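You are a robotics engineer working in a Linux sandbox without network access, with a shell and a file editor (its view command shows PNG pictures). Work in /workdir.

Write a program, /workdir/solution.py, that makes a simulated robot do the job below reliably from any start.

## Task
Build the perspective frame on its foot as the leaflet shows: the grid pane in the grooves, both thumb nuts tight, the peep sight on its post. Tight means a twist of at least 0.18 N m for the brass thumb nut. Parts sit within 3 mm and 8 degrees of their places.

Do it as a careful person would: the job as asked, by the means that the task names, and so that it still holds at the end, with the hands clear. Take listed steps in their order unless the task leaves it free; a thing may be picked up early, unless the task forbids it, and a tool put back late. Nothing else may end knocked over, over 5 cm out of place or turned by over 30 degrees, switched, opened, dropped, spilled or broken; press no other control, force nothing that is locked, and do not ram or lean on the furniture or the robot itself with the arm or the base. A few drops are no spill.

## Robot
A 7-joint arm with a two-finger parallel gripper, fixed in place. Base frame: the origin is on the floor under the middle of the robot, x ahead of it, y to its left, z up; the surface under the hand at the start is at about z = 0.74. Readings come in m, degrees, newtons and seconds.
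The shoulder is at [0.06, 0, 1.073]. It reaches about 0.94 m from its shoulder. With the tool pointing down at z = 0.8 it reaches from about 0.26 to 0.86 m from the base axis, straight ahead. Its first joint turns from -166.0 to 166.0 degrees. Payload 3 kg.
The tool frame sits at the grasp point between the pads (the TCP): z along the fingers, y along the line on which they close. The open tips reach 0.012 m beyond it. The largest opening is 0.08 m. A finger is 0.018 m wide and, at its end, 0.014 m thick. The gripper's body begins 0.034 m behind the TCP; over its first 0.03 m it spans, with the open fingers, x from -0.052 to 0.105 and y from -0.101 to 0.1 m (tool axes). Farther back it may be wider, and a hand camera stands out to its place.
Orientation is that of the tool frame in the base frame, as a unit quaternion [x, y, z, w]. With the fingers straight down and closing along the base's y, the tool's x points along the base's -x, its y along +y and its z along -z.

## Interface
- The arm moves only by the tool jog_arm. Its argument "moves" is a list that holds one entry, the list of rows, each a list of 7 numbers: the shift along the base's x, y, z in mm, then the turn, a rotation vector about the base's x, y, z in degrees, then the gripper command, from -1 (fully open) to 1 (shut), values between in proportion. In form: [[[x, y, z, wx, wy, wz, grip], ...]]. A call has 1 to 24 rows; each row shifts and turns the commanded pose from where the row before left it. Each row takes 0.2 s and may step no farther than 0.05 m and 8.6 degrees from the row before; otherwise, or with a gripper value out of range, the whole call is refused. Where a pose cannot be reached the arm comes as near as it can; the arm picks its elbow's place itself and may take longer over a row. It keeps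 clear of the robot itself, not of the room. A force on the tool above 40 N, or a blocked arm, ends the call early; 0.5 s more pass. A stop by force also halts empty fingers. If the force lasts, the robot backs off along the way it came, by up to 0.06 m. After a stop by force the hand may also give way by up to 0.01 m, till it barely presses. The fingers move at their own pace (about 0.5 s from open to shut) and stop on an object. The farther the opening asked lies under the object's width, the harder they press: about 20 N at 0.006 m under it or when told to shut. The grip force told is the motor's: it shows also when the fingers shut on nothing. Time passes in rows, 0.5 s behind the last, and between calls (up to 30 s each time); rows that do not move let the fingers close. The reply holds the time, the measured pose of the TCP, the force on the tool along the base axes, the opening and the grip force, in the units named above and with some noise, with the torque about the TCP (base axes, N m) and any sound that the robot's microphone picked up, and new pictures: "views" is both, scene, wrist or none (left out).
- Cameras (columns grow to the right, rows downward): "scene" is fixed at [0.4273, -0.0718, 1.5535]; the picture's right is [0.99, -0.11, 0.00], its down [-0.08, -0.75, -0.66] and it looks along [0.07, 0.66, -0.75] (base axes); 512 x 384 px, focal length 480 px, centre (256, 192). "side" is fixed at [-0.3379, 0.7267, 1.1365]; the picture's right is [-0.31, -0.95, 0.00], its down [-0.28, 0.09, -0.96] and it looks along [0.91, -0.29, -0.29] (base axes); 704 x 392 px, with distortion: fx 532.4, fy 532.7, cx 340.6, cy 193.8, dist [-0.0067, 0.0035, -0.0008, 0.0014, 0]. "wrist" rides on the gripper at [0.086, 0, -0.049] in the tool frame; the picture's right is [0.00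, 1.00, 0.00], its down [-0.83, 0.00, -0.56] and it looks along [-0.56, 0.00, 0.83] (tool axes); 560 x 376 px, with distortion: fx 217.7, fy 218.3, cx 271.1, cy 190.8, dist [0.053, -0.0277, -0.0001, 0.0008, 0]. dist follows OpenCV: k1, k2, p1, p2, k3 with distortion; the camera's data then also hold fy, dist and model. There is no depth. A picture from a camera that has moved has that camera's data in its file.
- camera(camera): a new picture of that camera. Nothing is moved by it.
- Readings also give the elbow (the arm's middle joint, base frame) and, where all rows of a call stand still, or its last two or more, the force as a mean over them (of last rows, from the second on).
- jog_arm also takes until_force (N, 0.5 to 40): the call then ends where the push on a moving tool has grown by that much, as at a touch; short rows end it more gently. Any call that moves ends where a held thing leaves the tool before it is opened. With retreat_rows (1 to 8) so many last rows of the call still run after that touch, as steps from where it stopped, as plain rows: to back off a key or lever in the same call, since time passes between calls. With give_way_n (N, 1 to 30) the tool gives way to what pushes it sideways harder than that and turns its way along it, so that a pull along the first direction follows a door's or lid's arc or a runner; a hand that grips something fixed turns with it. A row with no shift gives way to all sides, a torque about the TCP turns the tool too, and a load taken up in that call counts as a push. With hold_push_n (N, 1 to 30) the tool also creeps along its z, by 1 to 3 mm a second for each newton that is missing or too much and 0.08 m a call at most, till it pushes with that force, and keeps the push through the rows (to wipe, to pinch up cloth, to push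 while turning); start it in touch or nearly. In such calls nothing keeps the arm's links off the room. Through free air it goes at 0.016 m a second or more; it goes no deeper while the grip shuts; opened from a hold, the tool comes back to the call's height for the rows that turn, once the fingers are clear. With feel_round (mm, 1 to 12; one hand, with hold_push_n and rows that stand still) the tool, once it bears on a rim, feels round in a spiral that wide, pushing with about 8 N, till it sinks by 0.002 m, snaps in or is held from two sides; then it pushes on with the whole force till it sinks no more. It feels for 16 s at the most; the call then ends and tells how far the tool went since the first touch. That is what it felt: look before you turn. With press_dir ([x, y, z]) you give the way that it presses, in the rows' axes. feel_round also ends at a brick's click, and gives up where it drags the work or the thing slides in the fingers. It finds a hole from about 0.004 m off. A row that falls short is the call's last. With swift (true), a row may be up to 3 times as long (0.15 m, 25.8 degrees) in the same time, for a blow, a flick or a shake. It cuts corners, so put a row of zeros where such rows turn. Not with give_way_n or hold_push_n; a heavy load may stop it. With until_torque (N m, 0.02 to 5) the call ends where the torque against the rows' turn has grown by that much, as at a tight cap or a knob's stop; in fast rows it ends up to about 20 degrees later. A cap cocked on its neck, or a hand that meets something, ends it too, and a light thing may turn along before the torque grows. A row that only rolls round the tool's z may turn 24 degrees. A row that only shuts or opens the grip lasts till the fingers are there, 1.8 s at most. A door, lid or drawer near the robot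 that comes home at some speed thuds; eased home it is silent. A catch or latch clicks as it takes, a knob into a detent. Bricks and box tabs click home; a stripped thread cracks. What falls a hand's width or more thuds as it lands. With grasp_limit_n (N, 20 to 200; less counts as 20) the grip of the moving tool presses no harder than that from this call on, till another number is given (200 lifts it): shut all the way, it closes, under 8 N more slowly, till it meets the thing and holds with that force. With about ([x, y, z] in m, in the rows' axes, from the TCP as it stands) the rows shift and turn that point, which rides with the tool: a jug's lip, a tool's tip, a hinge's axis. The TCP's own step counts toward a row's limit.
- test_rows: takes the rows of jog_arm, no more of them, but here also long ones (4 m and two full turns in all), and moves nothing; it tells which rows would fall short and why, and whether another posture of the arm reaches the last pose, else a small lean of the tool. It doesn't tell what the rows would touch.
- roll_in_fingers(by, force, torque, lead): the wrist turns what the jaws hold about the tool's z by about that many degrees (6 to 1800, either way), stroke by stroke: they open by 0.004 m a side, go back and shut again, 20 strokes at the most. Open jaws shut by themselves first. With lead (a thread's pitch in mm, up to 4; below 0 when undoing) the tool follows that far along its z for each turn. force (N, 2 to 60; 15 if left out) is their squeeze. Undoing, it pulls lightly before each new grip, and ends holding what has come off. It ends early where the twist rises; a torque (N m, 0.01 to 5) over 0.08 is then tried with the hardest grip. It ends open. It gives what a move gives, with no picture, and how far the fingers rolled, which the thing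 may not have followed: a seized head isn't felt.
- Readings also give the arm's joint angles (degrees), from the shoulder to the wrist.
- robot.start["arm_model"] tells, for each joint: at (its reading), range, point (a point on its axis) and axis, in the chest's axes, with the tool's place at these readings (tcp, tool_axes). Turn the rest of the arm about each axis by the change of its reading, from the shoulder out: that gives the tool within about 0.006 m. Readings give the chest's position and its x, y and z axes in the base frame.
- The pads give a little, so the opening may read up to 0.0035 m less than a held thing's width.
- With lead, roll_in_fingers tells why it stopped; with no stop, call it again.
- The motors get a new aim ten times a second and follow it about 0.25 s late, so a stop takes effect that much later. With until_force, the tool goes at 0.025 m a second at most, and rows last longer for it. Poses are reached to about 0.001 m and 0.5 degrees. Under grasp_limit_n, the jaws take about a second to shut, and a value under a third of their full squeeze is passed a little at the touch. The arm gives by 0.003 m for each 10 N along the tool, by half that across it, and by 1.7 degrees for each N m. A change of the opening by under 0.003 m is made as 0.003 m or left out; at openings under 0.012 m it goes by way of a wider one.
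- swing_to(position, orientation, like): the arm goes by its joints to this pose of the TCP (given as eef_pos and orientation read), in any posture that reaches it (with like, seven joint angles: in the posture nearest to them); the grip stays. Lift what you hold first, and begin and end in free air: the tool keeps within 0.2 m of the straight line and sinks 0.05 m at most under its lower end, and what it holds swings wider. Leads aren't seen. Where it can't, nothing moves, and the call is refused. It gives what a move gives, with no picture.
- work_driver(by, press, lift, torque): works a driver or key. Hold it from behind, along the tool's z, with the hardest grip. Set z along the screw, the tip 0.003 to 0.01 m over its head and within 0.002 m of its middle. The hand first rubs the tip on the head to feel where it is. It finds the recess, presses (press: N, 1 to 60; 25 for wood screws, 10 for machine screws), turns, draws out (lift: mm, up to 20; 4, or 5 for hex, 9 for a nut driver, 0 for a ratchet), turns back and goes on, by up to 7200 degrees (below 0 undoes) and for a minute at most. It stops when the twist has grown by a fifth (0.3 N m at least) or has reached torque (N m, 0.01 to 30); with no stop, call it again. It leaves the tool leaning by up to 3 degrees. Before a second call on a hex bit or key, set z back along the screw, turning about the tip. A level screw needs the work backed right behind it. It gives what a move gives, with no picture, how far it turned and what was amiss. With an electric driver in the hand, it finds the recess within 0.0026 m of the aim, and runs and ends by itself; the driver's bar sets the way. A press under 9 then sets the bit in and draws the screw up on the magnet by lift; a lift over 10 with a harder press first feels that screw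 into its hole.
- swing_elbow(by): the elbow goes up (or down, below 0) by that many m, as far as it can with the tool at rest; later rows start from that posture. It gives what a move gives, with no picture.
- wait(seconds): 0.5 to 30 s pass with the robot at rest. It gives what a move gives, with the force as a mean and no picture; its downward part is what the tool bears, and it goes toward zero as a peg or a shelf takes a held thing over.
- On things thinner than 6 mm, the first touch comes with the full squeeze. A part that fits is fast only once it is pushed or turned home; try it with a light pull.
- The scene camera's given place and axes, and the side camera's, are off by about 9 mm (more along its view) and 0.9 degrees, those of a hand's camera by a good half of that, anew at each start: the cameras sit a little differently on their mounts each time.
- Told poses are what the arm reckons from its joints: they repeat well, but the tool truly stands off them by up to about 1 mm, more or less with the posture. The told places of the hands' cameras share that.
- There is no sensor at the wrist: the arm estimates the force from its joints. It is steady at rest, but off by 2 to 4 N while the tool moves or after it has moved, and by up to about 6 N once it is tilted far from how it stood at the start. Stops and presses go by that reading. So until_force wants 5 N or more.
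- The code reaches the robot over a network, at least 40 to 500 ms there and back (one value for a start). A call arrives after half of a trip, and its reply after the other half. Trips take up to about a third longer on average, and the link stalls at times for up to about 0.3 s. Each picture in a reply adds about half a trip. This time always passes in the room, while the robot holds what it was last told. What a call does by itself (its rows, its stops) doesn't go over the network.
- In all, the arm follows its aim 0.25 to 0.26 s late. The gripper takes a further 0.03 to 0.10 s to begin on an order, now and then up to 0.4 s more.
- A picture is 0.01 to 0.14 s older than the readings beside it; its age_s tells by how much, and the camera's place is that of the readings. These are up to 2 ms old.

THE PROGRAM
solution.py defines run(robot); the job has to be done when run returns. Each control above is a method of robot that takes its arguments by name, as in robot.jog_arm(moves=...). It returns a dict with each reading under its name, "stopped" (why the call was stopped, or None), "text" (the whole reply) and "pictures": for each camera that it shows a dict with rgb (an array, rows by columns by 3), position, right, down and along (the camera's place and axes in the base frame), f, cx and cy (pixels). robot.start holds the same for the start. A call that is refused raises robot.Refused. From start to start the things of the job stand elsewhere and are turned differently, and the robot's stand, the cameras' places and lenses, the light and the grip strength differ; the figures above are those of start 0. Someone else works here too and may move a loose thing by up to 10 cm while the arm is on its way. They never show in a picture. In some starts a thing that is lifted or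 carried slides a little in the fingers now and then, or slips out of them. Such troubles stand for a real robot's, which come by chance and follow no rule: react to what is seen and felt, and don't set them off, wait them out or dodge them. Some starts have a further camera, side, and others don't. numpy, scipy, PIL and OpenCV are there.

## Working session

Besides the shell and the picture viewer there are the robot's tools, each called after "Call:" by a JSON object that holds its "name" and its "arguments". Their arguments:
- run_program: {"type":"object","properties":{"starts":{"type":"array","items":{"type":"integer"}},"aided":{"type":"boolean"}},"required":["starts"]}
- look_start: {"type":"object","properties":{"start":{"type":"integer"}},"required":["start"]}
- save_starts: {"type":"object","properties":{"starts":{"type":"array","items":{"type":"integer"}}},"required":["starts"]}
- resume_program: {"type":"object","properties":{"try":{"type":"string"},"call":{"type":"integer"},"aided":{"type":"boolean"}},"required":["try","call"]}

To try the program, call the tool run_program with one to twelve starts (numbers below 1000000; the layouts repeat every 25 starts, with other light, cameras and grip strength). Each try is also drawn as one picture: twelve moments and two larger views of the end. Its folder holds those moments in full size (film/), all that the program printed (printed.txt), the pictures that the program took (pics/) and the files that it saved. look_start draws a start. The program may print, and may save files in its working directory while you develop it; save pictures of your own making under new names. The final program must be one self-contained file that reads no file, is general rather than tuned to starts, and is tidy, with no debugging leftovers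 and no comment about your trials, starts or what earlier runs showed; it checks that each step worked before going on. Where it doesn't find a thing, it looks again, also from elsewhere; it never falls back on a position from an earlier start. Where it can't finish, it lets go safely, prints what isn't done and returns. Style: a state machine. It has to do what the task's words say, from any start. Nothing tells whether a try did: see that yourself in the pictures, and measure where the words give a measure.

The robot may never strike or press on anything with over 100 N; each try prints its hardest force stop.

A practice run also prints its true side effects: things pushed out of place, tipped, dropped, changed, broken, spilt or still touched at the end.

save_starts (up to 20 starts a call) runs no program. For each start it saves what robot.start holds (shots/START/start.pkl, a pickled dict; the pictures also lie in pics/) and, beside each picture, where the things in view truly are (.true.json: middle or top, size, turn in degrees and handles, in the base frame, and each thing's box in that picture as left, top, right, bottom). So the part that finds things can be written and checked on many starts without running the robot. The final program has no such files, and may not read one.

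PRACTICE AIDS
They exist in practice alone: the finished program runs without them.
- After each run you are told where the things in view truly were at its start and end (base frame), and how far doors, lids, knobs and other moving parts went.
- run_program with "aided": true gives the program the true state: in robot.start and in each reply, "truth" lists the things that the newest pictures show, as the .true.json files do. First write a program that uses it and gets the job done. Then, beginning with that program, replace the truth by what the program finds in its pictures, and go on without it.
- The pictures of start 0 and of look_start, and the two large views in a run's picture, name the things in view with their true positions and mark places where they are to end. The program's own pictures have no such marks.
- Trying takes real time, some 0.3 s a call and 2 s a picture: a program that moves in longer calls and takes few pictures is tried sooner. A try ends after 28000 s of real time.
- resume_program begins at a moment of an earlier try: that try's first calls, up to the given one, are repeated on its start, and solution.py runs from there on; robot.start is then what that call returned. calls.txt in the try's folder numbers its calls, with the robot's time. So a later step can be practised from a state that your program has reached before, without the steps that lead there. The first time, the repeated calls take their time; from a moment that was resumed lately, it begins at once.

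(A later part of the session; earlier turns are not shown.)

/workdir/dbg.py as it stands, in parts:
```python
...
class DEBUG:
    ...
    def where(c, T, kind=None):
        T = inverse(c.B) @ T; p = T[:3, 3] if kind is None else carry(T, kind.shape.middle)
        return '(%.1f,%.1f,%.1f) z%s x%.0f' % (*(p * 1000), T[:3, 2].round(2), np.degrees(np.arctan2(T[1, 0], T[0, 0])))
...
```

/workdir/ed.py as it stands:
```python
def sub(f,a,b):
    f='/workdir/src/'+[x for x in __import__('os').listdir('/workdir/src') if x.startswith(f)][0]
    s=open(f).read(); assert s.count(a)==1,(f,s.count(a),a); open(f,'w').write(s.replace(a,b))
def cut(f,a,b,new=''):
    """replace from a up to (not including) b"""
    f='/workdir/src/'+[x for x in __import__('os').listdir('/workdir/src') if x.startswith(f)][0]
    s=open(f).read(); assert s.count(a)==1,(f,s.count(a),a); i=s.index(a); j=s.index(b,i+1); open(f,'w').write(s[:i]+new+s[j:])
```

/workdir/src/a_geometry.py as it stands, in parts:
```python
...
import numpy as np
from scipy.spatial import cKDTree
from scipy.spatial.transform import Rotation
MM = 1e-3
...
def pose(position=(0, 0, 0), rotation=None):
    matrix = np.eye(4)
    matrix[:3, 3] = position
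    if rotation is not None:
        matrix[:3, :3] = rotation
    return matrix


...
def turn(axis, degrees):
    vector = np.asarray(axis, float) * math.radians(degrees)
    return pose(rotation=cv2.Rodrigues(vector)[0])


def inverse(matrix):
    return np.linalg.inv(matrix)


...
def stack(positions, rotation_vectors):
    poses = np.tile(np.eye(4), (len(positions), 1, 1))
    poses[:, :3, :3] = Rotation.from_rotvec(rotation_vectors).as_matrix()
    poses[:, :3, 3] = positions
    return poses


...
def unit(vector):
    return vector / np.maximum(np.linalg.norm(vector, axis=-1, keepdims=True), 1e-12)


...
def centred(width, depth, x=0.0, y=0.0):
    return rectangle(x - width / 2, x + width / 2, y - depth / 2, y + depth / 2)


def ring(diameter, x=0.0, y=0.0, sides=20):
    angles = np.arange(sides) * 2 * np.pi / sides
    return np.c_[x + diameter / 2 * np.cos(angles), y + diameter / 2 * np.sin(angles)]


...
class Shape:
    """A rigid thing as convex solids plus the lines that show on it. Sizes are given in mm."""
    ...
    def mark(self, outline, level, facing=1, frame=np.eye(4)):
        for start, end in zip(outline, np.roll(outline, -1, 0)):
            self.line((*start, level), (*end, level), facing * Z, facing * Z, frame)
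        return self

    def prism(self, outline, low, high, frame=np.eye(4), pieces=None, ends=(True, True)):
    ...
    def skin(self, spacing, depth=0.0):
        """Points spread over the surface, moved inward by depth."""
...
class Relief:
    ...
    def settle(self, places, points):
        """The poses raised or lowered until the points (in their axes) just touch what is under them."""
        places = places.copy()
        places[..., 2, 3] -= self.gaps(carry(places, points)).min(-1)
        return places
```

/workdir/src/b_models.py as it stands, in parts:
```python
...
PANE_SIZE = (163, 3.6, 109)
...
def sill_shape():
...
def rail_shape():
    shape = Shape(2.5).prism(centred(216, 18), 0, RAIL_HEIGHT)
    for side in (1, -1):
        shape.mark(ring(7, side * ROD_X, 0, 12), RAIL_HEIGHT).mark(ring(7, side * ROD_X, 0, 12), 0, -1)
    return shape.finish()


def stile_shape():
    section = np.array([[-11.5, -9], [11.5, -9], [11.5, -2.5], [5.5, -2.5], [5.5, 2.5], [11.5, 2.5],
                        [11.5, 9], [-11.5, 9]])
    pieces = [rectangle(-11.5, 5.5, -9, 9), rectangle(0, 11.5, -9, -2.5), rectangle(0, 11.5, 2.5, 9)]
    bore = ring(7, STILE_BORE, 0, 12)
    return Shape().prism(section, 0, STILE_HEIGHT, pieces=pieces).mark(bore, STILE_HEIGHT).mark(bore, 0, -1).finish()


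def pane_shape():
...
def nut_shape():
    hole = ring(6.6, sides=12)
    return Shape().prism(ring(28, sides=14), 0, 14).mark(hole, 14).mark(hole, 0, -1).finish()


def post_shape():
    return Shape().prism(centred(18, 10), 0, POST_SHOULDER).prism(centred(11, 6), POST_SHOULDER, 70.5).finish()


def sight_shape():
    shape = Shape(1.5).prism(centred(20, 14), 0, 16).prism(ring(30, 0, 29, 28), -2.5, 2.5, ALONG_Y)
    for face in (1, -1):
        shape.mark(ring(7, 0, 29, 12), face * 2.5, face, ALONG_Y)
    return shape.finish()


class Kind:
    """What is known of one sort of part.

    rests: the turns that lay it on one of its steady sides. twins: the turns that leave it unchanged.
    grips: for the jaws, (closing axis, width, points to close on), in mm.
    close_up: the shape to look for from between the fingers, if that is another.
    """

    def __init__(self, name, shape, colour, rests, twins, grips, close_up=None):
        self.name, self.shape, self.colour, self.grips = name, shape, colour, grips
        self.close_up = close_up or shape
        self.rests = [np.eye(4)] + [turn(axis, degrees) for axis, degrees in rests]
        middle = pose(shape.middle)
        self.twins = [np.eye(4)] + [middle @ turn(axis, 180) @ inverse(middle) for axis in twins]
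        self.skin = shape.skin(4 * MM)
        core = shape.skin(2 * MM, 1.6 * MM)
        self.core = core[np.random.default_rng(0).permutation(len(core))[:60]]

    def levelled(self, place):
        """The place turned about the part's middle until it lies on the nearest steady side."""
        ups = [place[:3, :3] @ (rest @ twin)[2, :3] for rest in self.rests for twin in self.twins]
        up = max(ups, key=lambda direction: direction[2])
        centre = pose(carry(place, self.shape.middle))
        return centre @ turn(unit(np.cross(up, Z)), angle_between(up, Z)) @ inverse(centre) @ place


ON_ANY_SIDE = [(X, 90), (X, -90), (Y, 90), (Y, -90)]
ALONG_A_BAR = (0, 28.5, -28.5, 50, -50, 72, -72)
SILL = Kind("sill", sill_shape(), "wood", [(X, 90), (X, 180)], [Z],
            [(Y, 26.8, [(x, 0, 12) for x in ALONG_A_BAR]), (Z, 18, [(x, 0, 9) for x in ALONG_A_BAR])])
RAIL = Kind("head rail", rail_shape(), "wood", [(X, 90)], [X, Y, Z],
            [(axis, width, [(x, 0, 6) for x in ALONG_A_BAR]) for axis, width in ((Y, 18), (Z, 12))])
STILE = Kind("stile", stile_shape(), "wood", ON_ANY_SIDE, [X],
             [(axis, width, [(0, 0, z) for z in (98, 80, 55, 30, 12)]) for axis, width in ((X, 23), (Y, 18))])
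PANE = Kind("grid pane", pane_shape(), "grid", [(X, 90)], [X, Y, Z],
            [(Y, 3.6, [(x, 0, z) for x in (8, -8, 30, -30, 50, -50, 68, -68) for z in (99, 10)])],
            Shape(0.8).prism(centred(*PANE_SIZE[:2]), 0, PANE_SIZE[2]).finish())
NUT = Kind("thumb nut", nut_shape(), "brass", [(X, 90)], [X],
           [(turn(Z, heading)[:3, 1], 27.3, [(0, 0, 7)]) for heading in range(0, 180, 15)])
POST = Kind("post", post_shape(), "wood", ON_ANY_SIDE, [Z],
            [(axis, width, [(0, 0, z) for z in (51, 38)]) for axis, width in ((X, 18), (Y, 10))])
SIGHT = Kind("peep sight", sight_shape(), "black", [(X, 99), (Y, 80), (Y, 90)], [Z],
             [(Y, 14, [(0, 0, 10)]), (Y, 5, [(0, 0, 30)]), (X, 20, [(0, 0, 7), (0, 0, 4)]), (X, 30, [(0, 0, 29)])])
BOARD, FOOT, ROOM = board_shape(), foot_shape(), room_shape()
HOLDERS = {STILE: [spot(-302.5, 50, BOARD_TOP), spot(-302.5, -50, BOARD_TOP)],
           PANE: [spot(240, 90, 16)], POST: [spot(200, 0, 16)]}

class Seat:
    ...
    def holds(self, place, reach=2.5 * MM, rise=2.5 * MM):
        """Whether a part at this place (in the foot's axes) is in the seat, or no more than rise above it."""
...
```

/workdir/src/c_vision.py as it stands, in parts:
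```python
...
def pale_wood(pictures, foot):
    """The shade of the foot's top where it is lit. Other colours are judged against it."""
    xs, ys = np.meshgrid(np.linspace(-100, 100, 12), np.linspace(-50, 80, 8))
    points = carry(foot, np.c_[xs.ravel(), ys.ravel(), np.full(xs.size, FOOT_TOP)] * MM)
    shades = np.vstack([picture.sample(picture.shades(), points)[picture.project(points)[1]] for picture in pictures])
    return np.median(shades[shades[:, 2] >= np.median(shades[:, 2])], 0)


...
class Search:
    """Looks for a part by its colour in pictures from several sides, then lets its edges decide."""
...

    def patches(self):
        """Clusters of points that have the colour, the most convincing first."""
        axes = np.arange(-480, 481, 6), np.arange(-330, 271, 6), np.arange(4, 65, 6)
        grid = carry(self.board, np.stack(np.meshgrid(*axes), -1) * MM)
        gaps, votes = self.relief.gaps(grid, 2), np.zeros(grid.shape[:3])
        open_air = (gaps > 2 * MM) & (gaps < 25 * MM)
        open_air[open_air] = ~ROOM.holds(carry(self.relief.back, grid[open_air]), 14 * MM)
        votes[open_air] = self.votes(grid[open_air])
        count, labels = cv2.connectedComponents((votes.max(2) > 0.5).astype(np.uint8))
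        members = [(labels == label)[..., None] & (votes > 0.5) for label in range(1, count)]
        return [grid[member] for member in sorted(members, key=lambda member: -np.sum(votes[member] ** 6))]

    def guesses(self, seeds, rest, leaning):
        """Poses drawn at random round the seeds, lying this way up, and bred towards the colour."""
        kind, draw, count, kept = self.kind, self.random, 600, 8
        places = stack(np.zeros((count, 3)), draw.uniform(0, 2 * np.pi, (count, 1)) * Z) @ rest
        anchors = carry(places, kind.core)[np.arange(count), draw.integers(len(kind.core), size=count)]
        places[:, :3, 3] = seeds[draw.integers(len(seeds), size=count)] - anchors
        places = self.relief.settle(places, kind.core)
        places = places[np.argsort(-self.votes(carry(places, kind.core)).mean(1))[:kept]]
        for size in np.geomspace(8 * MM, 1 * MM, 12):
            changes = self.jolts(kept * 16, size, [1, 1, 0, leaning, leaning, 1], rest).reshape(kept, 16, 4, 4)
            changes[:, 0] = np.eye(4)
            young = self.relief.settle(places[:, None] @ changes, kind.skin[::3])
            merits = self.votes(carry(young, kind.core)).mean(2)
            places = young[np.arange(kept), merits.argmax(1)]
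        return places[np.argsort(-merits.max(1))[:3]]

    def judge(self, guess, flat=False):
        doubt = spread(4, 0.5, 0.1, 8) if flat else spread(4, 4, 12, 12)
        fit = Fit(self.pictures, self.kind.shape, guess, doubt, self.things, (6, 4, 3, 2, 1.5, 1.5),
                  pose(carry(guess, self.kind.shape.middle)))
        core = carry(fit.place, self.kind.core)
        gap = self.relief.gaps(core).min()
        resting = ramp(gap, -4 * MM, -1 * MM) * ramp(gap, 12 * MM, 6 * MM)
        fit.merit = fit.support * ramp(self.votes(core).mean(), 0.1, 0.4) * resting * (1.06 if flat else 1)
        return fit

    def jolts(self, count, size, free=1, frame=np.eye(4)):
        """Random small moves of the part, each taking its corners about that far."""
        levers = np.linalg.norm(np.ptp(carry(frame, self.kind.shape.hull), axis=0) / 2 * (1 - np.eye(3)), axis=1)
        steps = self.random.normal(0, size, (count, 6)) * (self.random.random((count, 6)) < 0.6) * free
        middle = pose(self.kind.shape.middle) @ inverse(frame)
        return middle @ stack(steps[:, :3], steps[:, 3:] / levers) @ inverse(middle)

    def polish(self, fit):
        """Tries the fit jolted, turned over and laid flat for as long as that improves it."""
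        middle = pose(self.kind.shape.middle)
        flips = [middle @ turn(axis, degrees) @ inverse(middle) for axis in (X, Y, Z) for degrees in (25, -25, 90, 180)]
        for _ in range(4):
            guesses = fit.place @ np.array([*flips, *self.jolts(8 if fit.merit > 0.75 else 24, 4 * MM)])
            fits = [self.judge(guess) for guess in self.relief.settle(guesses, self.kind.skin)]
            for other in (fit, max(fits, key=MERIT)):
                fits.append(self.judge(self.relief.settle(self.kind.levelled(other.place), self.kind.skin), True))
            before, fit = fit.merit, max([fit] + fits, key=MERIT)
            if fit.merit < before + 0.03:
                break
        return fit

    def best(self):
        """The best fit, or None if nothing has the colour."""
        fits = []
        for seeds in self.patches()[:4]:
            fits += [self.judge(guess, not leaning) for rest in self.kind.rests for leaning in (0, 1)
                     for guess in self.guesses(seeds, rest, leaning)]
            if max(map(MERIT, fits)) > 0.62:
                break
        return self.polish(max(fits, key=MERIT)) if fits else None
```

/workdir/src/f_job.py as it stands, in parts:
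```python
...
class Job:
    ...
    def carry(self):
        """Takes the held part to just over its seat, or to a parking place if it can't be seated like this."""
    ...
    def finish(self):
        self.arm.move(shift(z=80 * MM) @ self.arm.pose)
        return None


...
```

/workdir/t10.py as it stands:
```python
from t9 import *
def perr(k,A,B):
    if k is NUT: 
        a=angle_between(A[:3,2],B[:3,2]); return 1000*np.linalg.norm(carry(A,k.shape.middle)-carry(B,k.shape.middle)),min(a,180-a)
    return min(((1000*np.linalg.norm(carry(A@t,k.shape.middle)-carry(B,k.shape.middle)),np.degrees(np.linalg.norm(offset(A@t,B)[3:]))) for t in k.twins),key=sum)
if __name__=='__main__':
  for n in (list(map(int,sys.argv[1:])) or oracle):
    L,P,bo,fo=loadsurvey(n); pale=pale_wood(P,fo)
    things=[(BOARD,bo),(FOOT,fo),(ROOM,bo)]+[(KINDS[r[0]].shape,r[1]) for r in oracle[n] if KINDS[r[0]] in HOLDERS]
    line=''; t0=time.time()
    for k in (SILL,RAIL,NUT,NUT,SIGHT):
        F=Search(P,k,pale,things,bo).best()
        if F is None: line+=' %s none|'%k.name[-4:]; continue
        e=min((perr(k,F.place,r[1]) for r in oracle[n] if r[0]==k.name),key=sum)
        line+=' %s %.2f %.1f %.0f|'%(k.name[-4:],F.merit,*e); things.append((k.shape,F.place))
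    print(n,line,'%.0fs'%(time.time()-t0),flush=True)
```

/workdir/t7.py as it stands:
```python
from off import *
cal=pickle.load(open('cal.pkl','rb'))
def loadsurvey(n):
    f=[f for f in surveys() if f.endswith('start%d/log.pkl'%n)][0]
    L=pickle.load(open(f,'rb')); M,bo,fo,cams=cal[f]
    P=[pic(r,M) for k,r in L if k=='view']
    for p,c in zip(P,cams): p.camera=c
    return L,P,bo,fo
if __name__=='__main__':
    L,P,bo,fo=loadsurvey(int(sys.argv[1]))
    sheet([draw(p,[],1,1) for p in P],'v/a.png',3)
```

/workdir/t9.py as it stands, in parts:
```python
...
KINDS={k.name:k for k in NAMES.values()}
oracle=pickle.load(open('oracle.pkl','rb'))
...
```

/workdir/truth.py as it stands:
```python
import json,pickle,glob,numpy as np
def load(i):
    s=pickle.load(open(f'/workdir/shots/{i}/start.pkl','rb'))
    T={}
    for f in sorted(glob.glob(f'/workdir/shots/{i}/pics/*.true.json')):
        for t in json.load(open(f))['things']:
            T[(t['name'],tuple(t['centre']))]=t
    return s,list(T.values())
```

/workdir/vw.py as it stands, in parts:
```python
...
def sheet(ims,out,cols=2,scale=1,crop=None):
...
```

View /workdir/v/a.png

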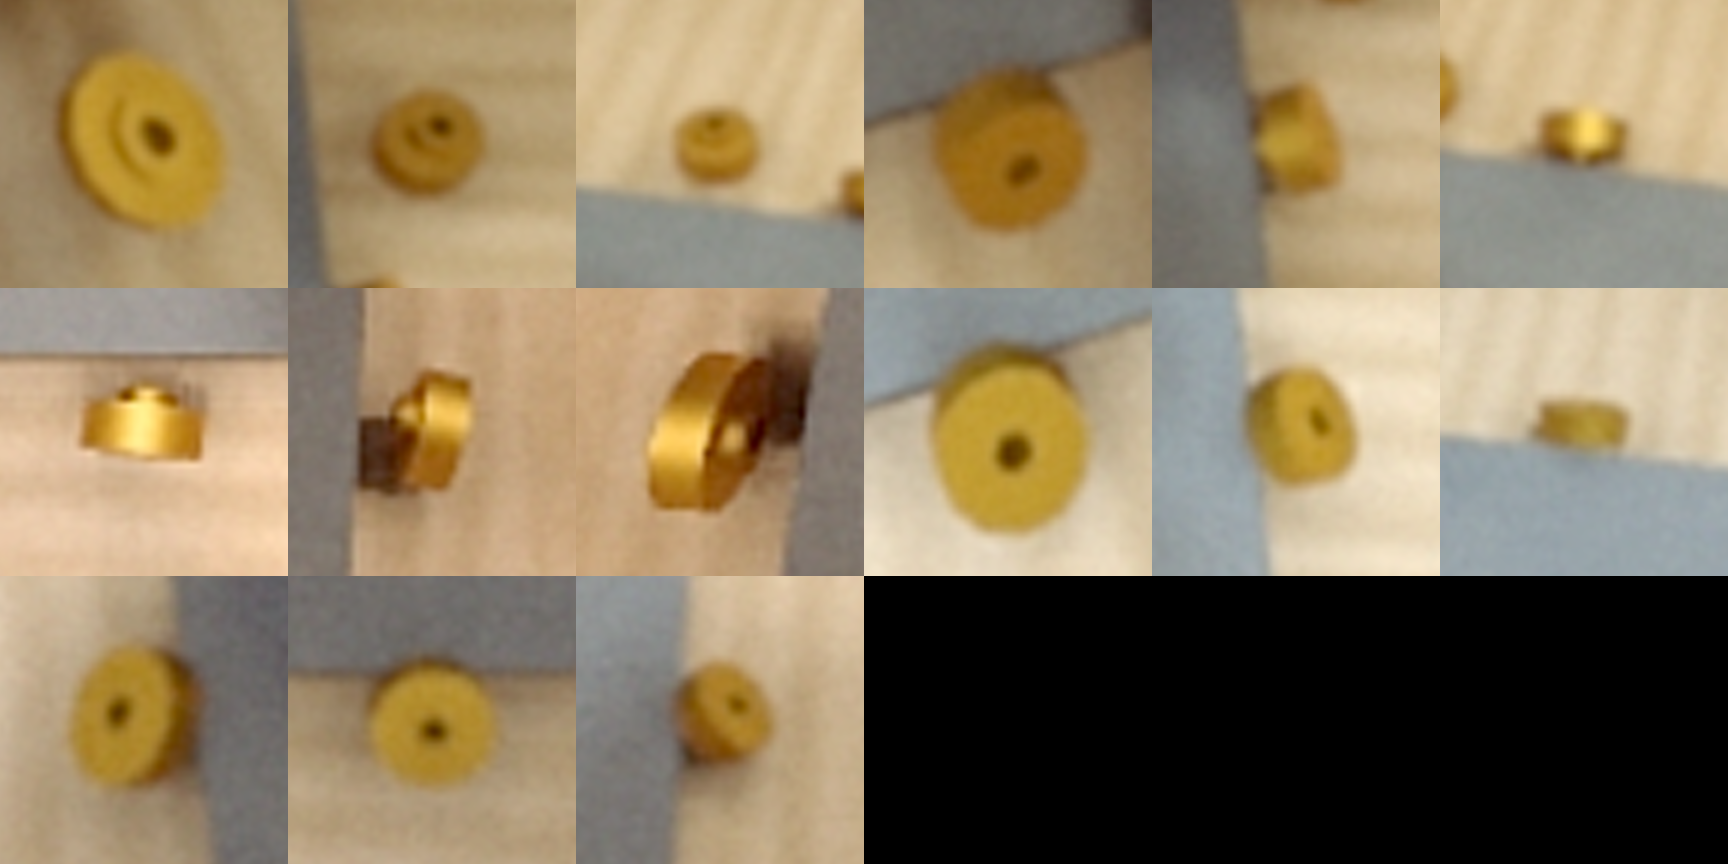

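```bash
cd /workdir && cp -r src src_v1 && cat t9.py | head -30; grep -n "^   \.[0-9]* " runs/018_start51/debug.txt | sed -n 24,31p | cut -c1-200; sed -n 20,34p runs/018_start51/calls.txt | cut -c1-200; grep -h "stopped\|left the\|leaves" runs/018_start{58,61,71}/debug.txt | cut -c1-260 | grep -v "twist" | head
```

```text
from t8 import *
KINDS={k.name:k for k in NAMES.values()}
oracle=pickle.load(open('oracle.pkl','rb'))
def paint(p,things,val=1):
    m=np.zeros(p.rgb.shape[:2],np.uint8)
    for s,T in things:
        for c in s.corners:
            w=carry(T,c); d=(w-p.camera[:3,3])@p.camera[:3,2]
            if d.min()<0.01: continue
            px=p.project(w)[0]
            cv2.fillConvexPoly(m,cv2.convexHull((px*16).astype(np.int32)),val,shift=4)
    return m
def logc(p):
    c=np.log(cv2.GaussianBlur(p.rgb.astype(np.float32),(0,0),0.8)+6)
    return np.stack([c[...,0]-c[...,1],c[...,1]-c[...,2],c[...,1]],-1)
if __name__=='__main__':
  D={k:[] for k in ('wood','brass','black','board','foot','table')}
  rng=np.random.default_rng(0)
  for n in oracle:
    L,P,bo,fo=loadsurvey(n)
    gx,gy=np.meshgrid(np.linspace(-.1,.1,12),np.linspace(-.05,.08,8)); ftop=carry(fo,np.c_[gx.ravel(),gy.ravel(),gx.ravel()*0+.036])
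    S=np.vstack([p.sample(logc(p),ftop)[p.project(ftop)[1]] for p in P]); S=S[S[:,2]>np.median(S[:,2])]; ref=np.median(S,0); print(n,ref)
    for p in P:
        c=logc(p)-ref; fing=cv2.dilate(paint(p,p.screens),np.ones((15,15)))>0; fing[-100:]=True
        allp=cv2.dilate(paint(p,[(KINDS[r[0]].shape,r[1]) for r in oracle[n]]),np.ones((7,7)))>0
        def add(k,v,num=150):
            if len(v): D[k].append(v[rng.integers(0,len(v),min(num,len(v)))])
        for col in ('wood','brass','black'):
            m=cv2.erode(paint(p,[(KINDS[r[0]].shape,r[1]) for r in oracle[n] if KINDS[r[0]].colour==col]),np.ones((4,4)))>0
            add(col,c[m&~fing&~(paint(p,[(FOOT,fo)])>0)])
50:   .23 t72 [-188.1  -16.8   53.4] F [0.7 0.4 3.1] T [ 0.06 -0.24 -0.2 ] op 45.1 0 q [  64   55    3   76   -3   49 -144]  
51:   .24 t73 [-187.7  -17.4   27.6] F [-0.4 -0.   2.7] T [ 0.06 -0.34 -0.06] op 45.1 0 q [  64   58    3   75   -4   48 -144]  
52:   .25 t75 [-187.5  -17.4   27.6] F [-1.6  0.1  1.7] T [-0.06 -0.47 -0.04] op 26.5 24 q [  64   57    3   75   -4   48 -143]  
54:   .26 t77 [-187.5  -17.4   72.4] F [-1.3  0.6  3.8] T [-0.02 -0.33 -0.09] op 26.5 24 q [  65   52    2   77   -2   51 -144]  
55:   .27 t78 [-187.5  -17.2   72.6] F [0.4 0.7 3.7] T [-0.01 -0.14 -0.1 ] op 26.5 24 q [  65   52    2   77   -3   51 -144]  
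60:   .28 t80 [-187.9  -17.1  253. ] F [0.1 0.3 1. ] T [-0.01 -0.18 -0.13] op 26.5 24 q [  64   39    3   73   -2   68 -144]  
61:   .29 t86 [ 28.6  59.3 207.9] F [-0.1  0.9  1.6] T [-0.03 -0.08 -0.25] op 26.5 24 q [50 48 -1 64  1 68 94]  
63:   .30 t87 [ 28.6  59.2 208. ] F [0.  1.  1.7] T [-0.05 -0.08 -0.25] op 26.5 24 q [50 48 -1 64  1 68 93]  
20 67.7 s jog_arm
21 69.5 s jog_arm
22 70.4 s jog_arm
23 71.5 s jog_arm
24 73.2 s jog_arm
25 74.8 s jog_arm
26 77.3 s jog_arm
27 78.2 s jog_arm
28 80.0 s jog_arm
29 86.4 s swing_to
30 87.3 s jog_arm
31 89.0 s jog_arm
32 91.9 s jog_arm
33 97.2 s jog_arm
34 98.1 s jog_arm
   .33 t89 [ 28.7  59.2 179.8] F [ 1.1 -1.5 -1.1] T [ 0.11  0.04 -0.08] op 26.5 22 q [41 49  0 66  4 65 84] stopped in row 3: the force on the tool changed by as much as was asked; the commanded pos ["stopped in row 3: the force on the tool changed by as much 
   .35 t96 [ 29.2  59.3 164.6] F [ 1.2 -0.5 -6.7] T [0.28 0.1  0.01] op 26.5 22 q [41 50  0 66  4 64 84] stopped in row 4: the force on the tool changed by as much as was asked; the commanded pos ["stopped in row 4: the force on the tool changed by as much as 
   .59 t145 [ 87.5  59.2 269.3] F [-0.4 -0.7  1.4] T [ 0.02 -0.06  0.02] op 17.9 22 q [40 46 -2 59 -6 74 86] stopped in row 10: the force on the tool changed by as much as was asked; the commanded po ["stopped in row 10: the force on the tool changed by as muc
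   .82 t183 [-86.9  58.9 269.3] F [ 0.  -1.7 -0. ] T [0.04 0.04 0.03] op 22.8 22 q [49 39  2 72 -2 62  6] stopped in row 10: the force on the tool changed by as much as was asked; the commanded po ["stopped in row 10: the force on the tool changed by as much a
   .103 t221 [ -67.7 -190.1  100.3] F [ 0.1 -1.3  0.8] T [ 0.16 -0.01  0.06] op 3.7 22 q [ 52  19   1 132 -28  35 -58] stopped in row 6: the force on the tool changed by as much as was asked; the commanded pos ["stopped in row 6: the force on the tool changed 
   .120 t255 [  5.5 -34.4 163.9] F [ 0.4  0.7 -0.9] T [-0.01  0.12  0.02] op 0.0 17 q [ 41  32   2  99   2  50 -94] the held thing left the tool; the commanded pose is now the measured one ['stopped: the held thing left the tool; the commanded pose is now the 
   .43 t113 [-217.5  -89.1   68.7] F [ 0.6 -0.2 -0.8] T [ 0.33 -0.06  0.13] op 0.0 14 q [ 71  40   0 106 -15  21  36] stopped in row 1: the held thing left the tool; the commanded pose is now the measured one ['stopped in row 1: the held thing left the tool; t
   .164 t315 [ -68.1 -127.2  111.9] F [-1.1 -1.3 -1.2] T [ 0.19 -0.36  0.13] op 3.9 21 q [ 60  28   2 113 -22  46 -56] stopped in row 7: the force on the tool changed by as much as was asked; the commanded pos ["stopped in row 7: the force on the tool changed 
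   .193 t368 [-55.8   8.5 250.7] F [ 1.2 -1.3  1.5] T [ 0.37  0.07 -0.01] op 0.0 16 q [ 54  57   2  40   3 100  37] the held thing left the tool; the commanded pose is now the measured one ['stopped: the held thing left the tool; the commanded pose is now the 
   .33 t81 [-28.8  59.7 184.2] F [ 0.6 -1.   0.8] T [0.08 0.18 0.17] op 26.4 24 q [ 52  51   2  62  -1  67 -81] stopped in row 10: the force on the tool changed by as much as was asked; the commanded po ["stopped in row 10: the force on the tool changed by as 
```

```bash
cd /workdir && for r in 58 61 71; do grep -B3 -m2 "SETBACK.*slipped" runs/018_start$r/debug.txt | cut -c1-250; echo; done; cat lay.py | head -30
```

```text
  standing (0.0,-35.0,36.9) z[-0. -0.  1.] x0 (5.1,-34.7,134.0) z[-0.04 -0.01 -1.  ] x0
   .119 t252 [  5.8  39.9 356. ] F [-0.3 -1.8 -2.7] T [ 0.17 -0.04 -0.01] op 3.7 22 q [ 42  40   2  57  -1  84 -91]  
   .120 t255 [  5.5 -34.4 163.9] F [ 0.4  0.7 -0.9] T [-0.01  0.12  0.02] op 0.0 17 q [ 41  32   2  99   2  50 -94] the held thing left the tool; the commanded pose is now the measured one ['stopped: the held thing left the tool; the commanded pose i
SETBACK the grid pane slipped out of the fingers

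   .42 t111 [-217.2  -89.1   30.6] F [-1.8 -1.8  1.7] T [ 0.23 -0.19 -0.09] op 26.5 21 q [ 72  45  -1 104 -16  18  37]  
  opening 26.5
   .43 t113 [-217.5  -89.1   68.7] F [ 0.6 -0.2 -0.8] T [ 0.33 -0.06  0.13] op 0.0 14 q [ 71  40   0 106 -15  21  36] stopped in row 1: the held thing left the tool; the commanded pose is now the measured one ['stopped in row 1: the held thing left t
SETBACK the sill slipped out of the fingers
--
== carry the head rail call 192
  seating 0.4831292461800121 0 0.027
   .193 t368 [-55.8   8.5 250.7] F [ 1.2 -1.3  1.5] T [ 0.37  0.07 -0.01] op 0.0 16 q [ 54  57   2  40   3 100  37] the held thing left the tool; the commanded pose is now the measured one ['stopped: the held thing left the tool; the commanded pose i
SETBACK the head rail slipped out of the fingers

      truth grid pane [  -0.7 -127.1   66.4] yaw -180 tilt 0
  along -0.70
   .106 t206 [   8.2 -127.8  140.5] F [ 0.2 -1.1 -0.4] T [0.16 0.19 0.09] op 0.0 19 q [ 55  21  -3 121   2  38 -84] stopped in row 1: the held thing left the tool; the commanded pose is now the measured one ['stopped in row 1: the held thing left the
SETBACK the grid pane slipped out of the fingers

from truth import *
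import math
def board(T):
    b=[t for t in T if t['name']=='sight post'][0]
    a=math.radians(-45); R=np.array([[math.cos(a),math.sin(a)],[-math.sin(a),math.cos(a)]])
    return np.array(b['centre'][:2])-R.T@[.2,0],R
if __name__=='__main__':
  for i in range(25):
    s,T=load(i)
    c,R=board(T)
    out=[]
    for t in T:
        if t['name'] in('lipped sill','head rail','peep sight','brass thumb nut'):
            p=R@(np.array(t['centre'][:2])-c[:2])*1000
            out.append('%s(%d,%d,%d y%d t%d)'%(t['name'].split()[-1][:3],p[0],p[1],(t['centre'][2]-.74)*1000,(t['yaw']+45+180)%360-180,t['tilt']))
    print(i,(R@(c[:2]-[.06,0])*1000).round(),' '.join(out), len(s['pictures']))
```

```bash
cd /workdir && cat > e1.py <<'EOF'
from ed import *
sub('b','''    return Shape().prism(ring(28, sides=14), 0, 14).mark(hole, 14).mark(hole, 0, -1).finish()''',
'''    shape = Shape(1.5).prism(ring(28, sides=14), 4, 14).prism(ring(14, sides=14), 0, 4, ends=(True, False))
    return shape.mark(hole, 14).mark(hole, 0, -1).finish()''')
sub('b','''    rests: the turns that lay it on one of its steady sides. twins: the turns that leave it unchanged.''',
'''    rests: the turns that lay it on one of its steady sides. twins: the turns that leave it unchanged.''')
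sub('b','''        self.twins = [np.eye(4)] + [middle @ turn(axis, 180) @ inverse(middle) for axis in twins]''',
'''        self.twins = [np.eye(4)] + [middle @ turn(axis, degrees) @ inverse(middle) for axis, degrees in twins]''')
cut('b','ON_ANY_SIDE = ','BOARD, FOOT, ROOM =','''ON_ANY_SIDE = [(X, 90), (X, -90), (Y, 90), (Y, -90)]
ANY_WAY_ROUND = [(X, 180), (Y, 180), (Z, 180)]
ALONG_A_BAR = (0, 28.5, -28.5, 50, -50, 72, -72)
SILL = Kind("sill", sill_shape(), "wood", [(X, 90), (X, 180)], [(Z, 180)],
            [(Y, 26.8, [(x, 0, 12) for x in ALONG_A_BAR]), (Z, 18, [(x, 0, 9) for x in ALONG_A_BAR])])
RAIL = Kind("head rail", rail_shape(), "wood", [(X, 90)], ANY_WAY_ROUND,
            [(axis, width, [(x, 0, 6) for x in ALONG_A_BAR]) for axis, width in ((Y, 18), (Z, 12))])
STILE = Kind("stile", stile_shape(), "wood", ON_ANY_SIDE, [(X, 180)],
             [(axis, width, [(0, 0, z) for z in (98, 80, 55, 30, 12)]) for axis, width in ((X, 23), (Y, 18))])
PANE = Kind("grid pane", pane_shape(), "grid", [(X, 90)], ANY_WAY_ROUND,
            [(Y, 3.6, [(x, 0, z) for x in (8, -8, 30, -30, 50, -50, 64, -64) for z in (99, 10)])],
            Shape(0.8).prism(centred(*PANE_SIZE[:2]), 0, PANE_SIZE[2]).finish())
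NUT = Kind("thumb nut", nut_shape(), "brass", [(X, 90), (X, 180)], [(Z, k * 360 / 14) for k in range(1, 14)],
           [(axes[:3, 1], 27.3, [10 * Z + aside * axes[:3, 0] for aside in (0, 5, -5)])
            for axes in (turn(Z, k * 180 / 14) for k in range(14))])
POST = Kind("post", post_shape(), "wood", ON_ANY_SIDE, [(Z, 180)],
            [(axis, width, [(0, 0, z) for z in (51, 38)]) for axis, width in ((X, 18), (Y, 10))])
SIGHT = Kind("peep sight", sight_shape(), "black", [(X, 99), (Y, 80), (Y, 90)], [(Z, 180)],
             [(Y, 14, [(0, 0, 10)]), (Y, 5, [(0, 0, 30)]), (X, 20, [(0, 0, 7), (0, 0, 4)]), (X, 30, [(0, 0, 29)])])
''')
EOF
python e1.py && python t10.py 100 101 103 105 107 109 110 111 112 113 116 120 121 122 123 2>&1 | tail -20; cat t8.py | head -40
```

```text
100  sill 0.83 0.5 1| rail 0.99 0.1 1|  nut 0.84 0.3 1|  nut 0.87 0.6 1| ight 0.80 0.1 1| 17s
101  sill 0.92 0.2 1| rail 0.83 6.8 1|  nut 0.92 0.2 1|  nut 0.84 0.1 0| ight 0.86 0.2 0| 20s
103  sill 0.88 0.3 1| rail 1.00 0.1 1|  nut 0.88 0.3 1|  nut 0.86 0.4 4| ight 0.84 0.1 0| 18s
105  sill 0.90 0.5 2| rail 0.75 0.1 0|  nut 0.86 0.1 0|  nut 0.82 0.2 0| ight 0.88 0.1 0| 17s
107  sill 0.93 0.3 1| rail 0.98 0.0 0|  nut 0.91 0.2 1|  nut 0.87 1.3 8| ight 0.89 0.2 0| 19s
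109  sill 0.88 1.9 7| rail 0.98 0.0 0|  nut 0.84 0.0 0|  nut 0.81 0.3 0| ight 0.79 0.4 0| 20s
110  sill 0.91 0.4 1| rail 1.00 0.0 0|  nut 0.88 0.1 0|  nut 0.86 0.1 3| ight 0.85 0.0 0| 20s
111  sill 0.92 0.5 2| rail 0.66 4.2 46|  nut 0.92 0.2 0|  nut 0.89 0.1 0| ight 0.65 0.2 0| 28s
112  sill 0.94 0.4 1| rail 0.93 0.2 0|  nut 0.92 0.1 1|  nut 0.91 0.2 1| ight 0.87 0.1 0| 19s
113  sill 0.88 0.3 1| rail 0.97 0.1 0|  nut 0.83 0.1 0|  nut 0.79 2.6 12| ight 0.86 0.3 0| 21s
116  sill 0.84 0.3 2| rail 0.99 0.0 0|  nut 0.90 0.3 0|  nut 0.81 0.1 0| ight 0.86 0.1 0| 22s
120  sill 0.92 0.5 2| rail 1.01 0.1 0|  nut 0.92 0.2 0|  nut 0.83 0.1 0| ight 0.88 0.0 0| 19s
121  sill 0.83 0.6 1| rail 0.92 0.1 2|  nut 0.73 2.3 3|  nut 0.79 0.1 2| ight 0.89 0.1 0| 20s
122  sill 0.82 0.7 1| rail 0.97 0.1 1|  nut 0.88 0.3 1|  nut 0.84 0.1 0| ight 0.81 0.1 1| 16s
123  sill 0.92 0.5 2| rail 1.01 0.0 0|  nut 0.89 0.3 1|  nut 0.37 361.9 66| ight 0.88 0.0 0| 19s
from t7 import *
NAMES={'lipped sill':SILL,'head rail':RAIL,'grooved stile':STILE,'grid pane':PANE,'sight post':POST,'peep sight':SIGHT,'brass thumb nut':NUT}
def truth_of(L):
    T={}
    for r in [L[0][1]]+[r for k,r in L if k=='view']:
        for t in r.get('truth',[]):
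            if t['name'] in NAMES:
                key=[k for k in T if k[0]==t['name'] and np.linalg.norm(np.array(k[1])-t['centre'])<0.01]
                if not key: T[(t['name'],tuple(t['centre']))]=t
    return list(T.values())
if __name__=='__main__':
  out={}
  for f in surveys():
    n=int(f[-11:-8]); L,P,bo,fo=loadsurvey(n); scr=[(BOARD,bo),(FOOT,fo)]; res=[]
    for t in truth_of(L):
        k=NAMES[t['name']]; best=None
        if t['tilt']<2: G=[turn(Z,t['yaw'])]+([turn(Z,t['yaw']+180)] if k is STILE else [])
        elif k is NUT: G=[turn(Z,a)@turn(X,t['tilt'])@turn(Z,b) for a in range(0,360,20) for b in (0,13)]
        else: G=[turn(Z,a)@turn(ax,s*t['tilt']) for a in (t['yaw'],t['yaw']+90,t['yaw']-90,t['yaw']+180) for ax in (X,Y) for s in (1,-1)]
        for R in G:
            g=pose(t['centre'])@R@pose(-k.shape.middle)
            F=Fit(P,k.shape,g,spread(1.5,1.5,4,4),scr)
            if best is None or F.support>best.support: best=F
        res.append((k.name,best.place,best.support,t))
    out[n]=res
    print(n,' '.join('%s %.2f %.1f'%(r[0][-5:],r[2],1000*np.linalg.norm(carry(r[1],NAMES[r[3]['name']].shape.middle)-r[3]['centre'])) for r in res))
  pickle.dump(out,open('oracle.pkl','wb'))
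```

```bash
cd /workdir && cat > e1.py <<'EOF'
from ed import *
cut('c','    def patches(self):','    def judge(self','''    def patches(self):
        """Clusters of points that have the colour, the most convincing first."""
        axes = np.arange(-600, 601, 6), np.arange(-420, 271, 6), np.arange(4, 215, 6)
        grid = carry(self.board, np.stack(np.meshgrid(*axes), -1) * MM)
        gaps, votes = self.relief.gaps(grid, 2), np.zeros(grid.shape[:3])
        free = gaps > 2 * MM
        free[free] = ~ROOM.holds(carry(self.relief.back, grid[free]), 14 * MM)
        low = free & (gaps < 25 * MM)
        votes[low] = self.votes(grid[low])
        high = free & ~low & (gaps < 2 * self.kind.shape.radius)
        high &= (cv2.dilate(votes.max(2), np.ones((41, 41))) > 0.5)[..., None]
        votes[high] = self.votes(grid[high])
        labels, count = ndimage.label(votes > 0.5, np.ones((3, 3, 3)))
        weights = ndimage.sum(votes ** 6, labels, np.arange(1, count + 1))
        return [grid[labels == label + 1] for label in np.argsort(-weights)[:4]]

    def guesses(self, seeds, rest, leaning):
        """Poses drawn at random round the seeds, lying this way up or leaning, and bred towards the colour."""
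        kind, draw, count, kept = self.kind, self.random, 600, 8
        first, second = seeds[draw.integers(len(seeds), size=(2, count))]
        along = unit(second - first + draw.normal(0, 2 * MM, (count, 3)))
        headings, slopes = np.arctan2(along[:, 1], along[:, 0]), np.arcsin(along[:, 2]) * leaning
        lengthwise = turn(Z, 90 * np.ptp(carry(rest, kind.shape.hull), axis=0)[:2].round(3).argmax()) @ rest
        places = stack(first, headings[:, None] * Z) @ stack(0 * first, -slopes[:, None] * Y) @ lengthwise
        places = places @ stack(-kind.core[draw.integers(len(kind.core), size=count)], 0 * first)
        places = self.relief.settle(places, kind.core)
        places = places[np.argsort(-self.votes(carry(places, kind.core)).mean(1))[:kept]]
        for size in np.geomspace(8 * MM, 1 * MM, 12):
            changes = self.jolts(kept * 16, size, [1, 1, 0, leaning, leaning, 1], rest).reshape(kept, 16, 4, 4)
            changes[:, 0] = np.eye(4)
            young = self.relief.settle(places[:, None] @ changes, kind.skin[::3])
            merits = self.votes(carry(young, kind.core)).mean(2)
            places = young[np.arange(kept), merits.argmax(1)]
        return places[np.argsort(-merits.max(1))[:3]]

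''')
sub('c','''        flips = [middle @ turn(axis, degrees) @ inverse(middle) for axis in (X, Y, Z) for degrees in (25, -25, 90, 180)]
''','''        flips = [middle @ turn(axis, degrees) @ inverse(middle) for axis in (X, Y, Z) for degrees in (25, -25, 45, 90, -90, 180)]
        flips += [pose(np.eye(3)[np.ptp(self.kind.shape.hull, axis=0).argmax()] * way * MM) for way in (6, -6, 12, -12)]
''')
sub('c','for seeds in self.patches()[:4]:','for seeds in self.patches():')
sub('a','from scipy.spatial import cKDTree','from scipy import ndimage\nfrom scipy.spatial import cKDTree')
EOF
python e1.py && (python t10.py 100 101 102 103 105 107 109 111 > /tmp/a.txt 2>&1 & python t10.py 112 113 115 116 120 121 122 123; wait; cat /tmp/a.txt); grep -n "== \|truth head\|search" runs/018_start61/debug.txt | tail -22 | cut -c1-150
```

```text
112  sill 0.94 0.4 1| rail 0.93 0.2 0|  nut 0.92 0.1 1|  nut 0.91 0.2 1| ight 0.87 0.1 0| 32s
113  sill 0.71 647.3 149| rail 0.97 0.1 0|  nut 0.84 0.1 0|  nut 0.80 0.3 2| ight 0.86 0.3 0| 30s
115  sill 0.64 409.8 67| rail 0.94 0.3 1|  nut 0.92 0.2 1|  nut 0.82 0.3 1| ight 0.86 0.1 0| 26s
116  sill 0.85 0.3 2| rail 0.99 0.0 0|  nut 0.90 0.3 0|  nut 0.81 0.1 0| ight 0.86 0.1 0| 32s
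120  sill 0.92 0.5 2| rail 1.01 0.1 0|  nut 0.94 0.2 0|  nut 0.83 0.1 0| ight 0.88 0.0 0| 27s
121  sill 0.66 462.1 90| rail 0.92 0.1 2|  nut 0.73 2.3 3|  nut 0.79 0.2 2| ight 0.89 0.1 0| 26s
122  sill 0.65 451.9 90| rail 0.97 0.1 1|  nut 0.85 0.1 0|  nut 0.87 0.3 1| ight 0.81 0.1 1| 21s
123  sill 0.65 442.5 90| rail 1.01 0.0 0|  nut 0.89 0.3 1|  nut 0.33 368.2 84| ight 0.88 0.0 0| 25s
100  sill 0.83 0.5 1| rail 0.99 0.1 1|  nut 0.84 0.3 1|  nut 0.86 0.6 1| ight 0.80 0.1 1| 32s
101  sill 0.64 468.8 77| rail 0.53 631.3 119|  nut 0.91 0.2 1|  nut 0.83 0.0 0| ight 0.86 0.2 0| 30s
102  sill 0.65 444.7 90| rail 0.85 0.0 0|  nut 0.80 0.1 0|  nut 0.81 0.3 0| ight 0.80 0.1 1| 35s
103  sill 0.89 0.3 1| rail 1.00 0.1 1|  nut 0.88 0.1 1|  nut 0.87 0.4 4| ight 0.84 0.1 0| 31s
105  sill 0.62 443.4 90| rail 0.75 0.1 0|  nut 0.87 0.1 0|  nut 0.82 0.1 0| ight 0.88 0.1 0| 25s
107  sill 0.93 0.3 1| rail 0.98 0.0 0|  nut 0.91 0.2 1|  nut 0.87 1.3 8| ight 0.89 0.2 0| 30s
109  sill 0.88 1.9 7| rail 0.98 0.0 0|  nut 0.84 0.1 0|  nut 0.81 0.3 0| ight 0.78 0.4 0| 29s
111  sill 0.92 0.6 2| rail 0.78 426.0 95|  nut 0.91 0.2 0|  nut 0.88 0.1 0| ight 0.43 862.1 73| 26s
331:== choose the grid pane call 183
332:== pick the head rail call 183
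345:      truth head rail [-194.7 -169.9   58. ] yaw -171 tilt 17
347:== carry the head rail call 192
351:== recover the head rail call 193
353:== find the head rail call 194
357:      truth head rail [-59.7  38.8 132. ] yaw 84 tilt 120
374:  search head rail ('0.12', '(-66.4,100.3,161.2) z[-0.96 -0.21 -0.16] x-79')
376:== recover the head rail call 213
378:== find the head rail call 214
398:  search head rail ('0.09', '(-91.1,18.6,60.9) z[-0.49 -0.84  0.23] x-25')
400:== recover the head rail call 233
402:== find the head rail call 234
422:  search head rail ('0.07', '(-91.1,12.1,49.2) z[-0.6  -0.79 -0.12] x-38')
424:== recover the head rail call 253
426:== find the head rail call 254
446:  search head rail ('0.10', '(-92.1,19.3,61.3) z[-0.39 -0.92 -0.1 ] x155')
448:== recover the head rail call 273
450:== find the head rail call 274
470:  search head rail ('0.08', '(-91.7,18.1,56.2) z[ 0.48  0.36 -0.8 ] x149')
472:== give_up the head rail call 293
473:== finish the head rail call 293
```

```bash
cd /workdir && cat > t17.py <<'EOF'
from t10 import *
n=int(sys.argv[1]); k=KINDS[sys.argv[2]]
L,P,bo,fo=loadsurvey(n); pale=pale_wood(P,fo); DEBUG.B=bo
things=[(BOARD,bo),(FOOT,fo),(ROOM,bo)]+[(KINDS[r[0]].shape,r[1]) for r in oracle[n] if KINDS[r[0]] in HOLDERS]
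S=Search(P,k,pale,things,bo)
for s in S.patches():
    q=carry(inverse(bo),s)*1000; print(len(s),q.min(0).round(),q.max(0).round(), (S.votes(s)**6).sum())
F=S.best(); print(F.merit,F.amount,DEBUG.where(F.place,k))
sheet([draw(p,[(k.shape,F.place)],1) for p in P],'v/a.png',3)
EOF
python t17.py 122 sill
```

```text
19066 [-600. -420.   10.] [ 600. -288.  166.] 2069.9340443927467
1413 [-192. -102.   16.] [-126.  108.   70.] 350.06433268543503
529 [-252. -108.   16.] [-204.  108.   52.] 157.45432003874197
386 [-594. -420.   52.] [-366. -288.  154.] 33.05293617254095
0.6544577680181928 120.98771157512101 (-79.6,-443.0,9.2) z[ 0. -0.  1.] x-180
```

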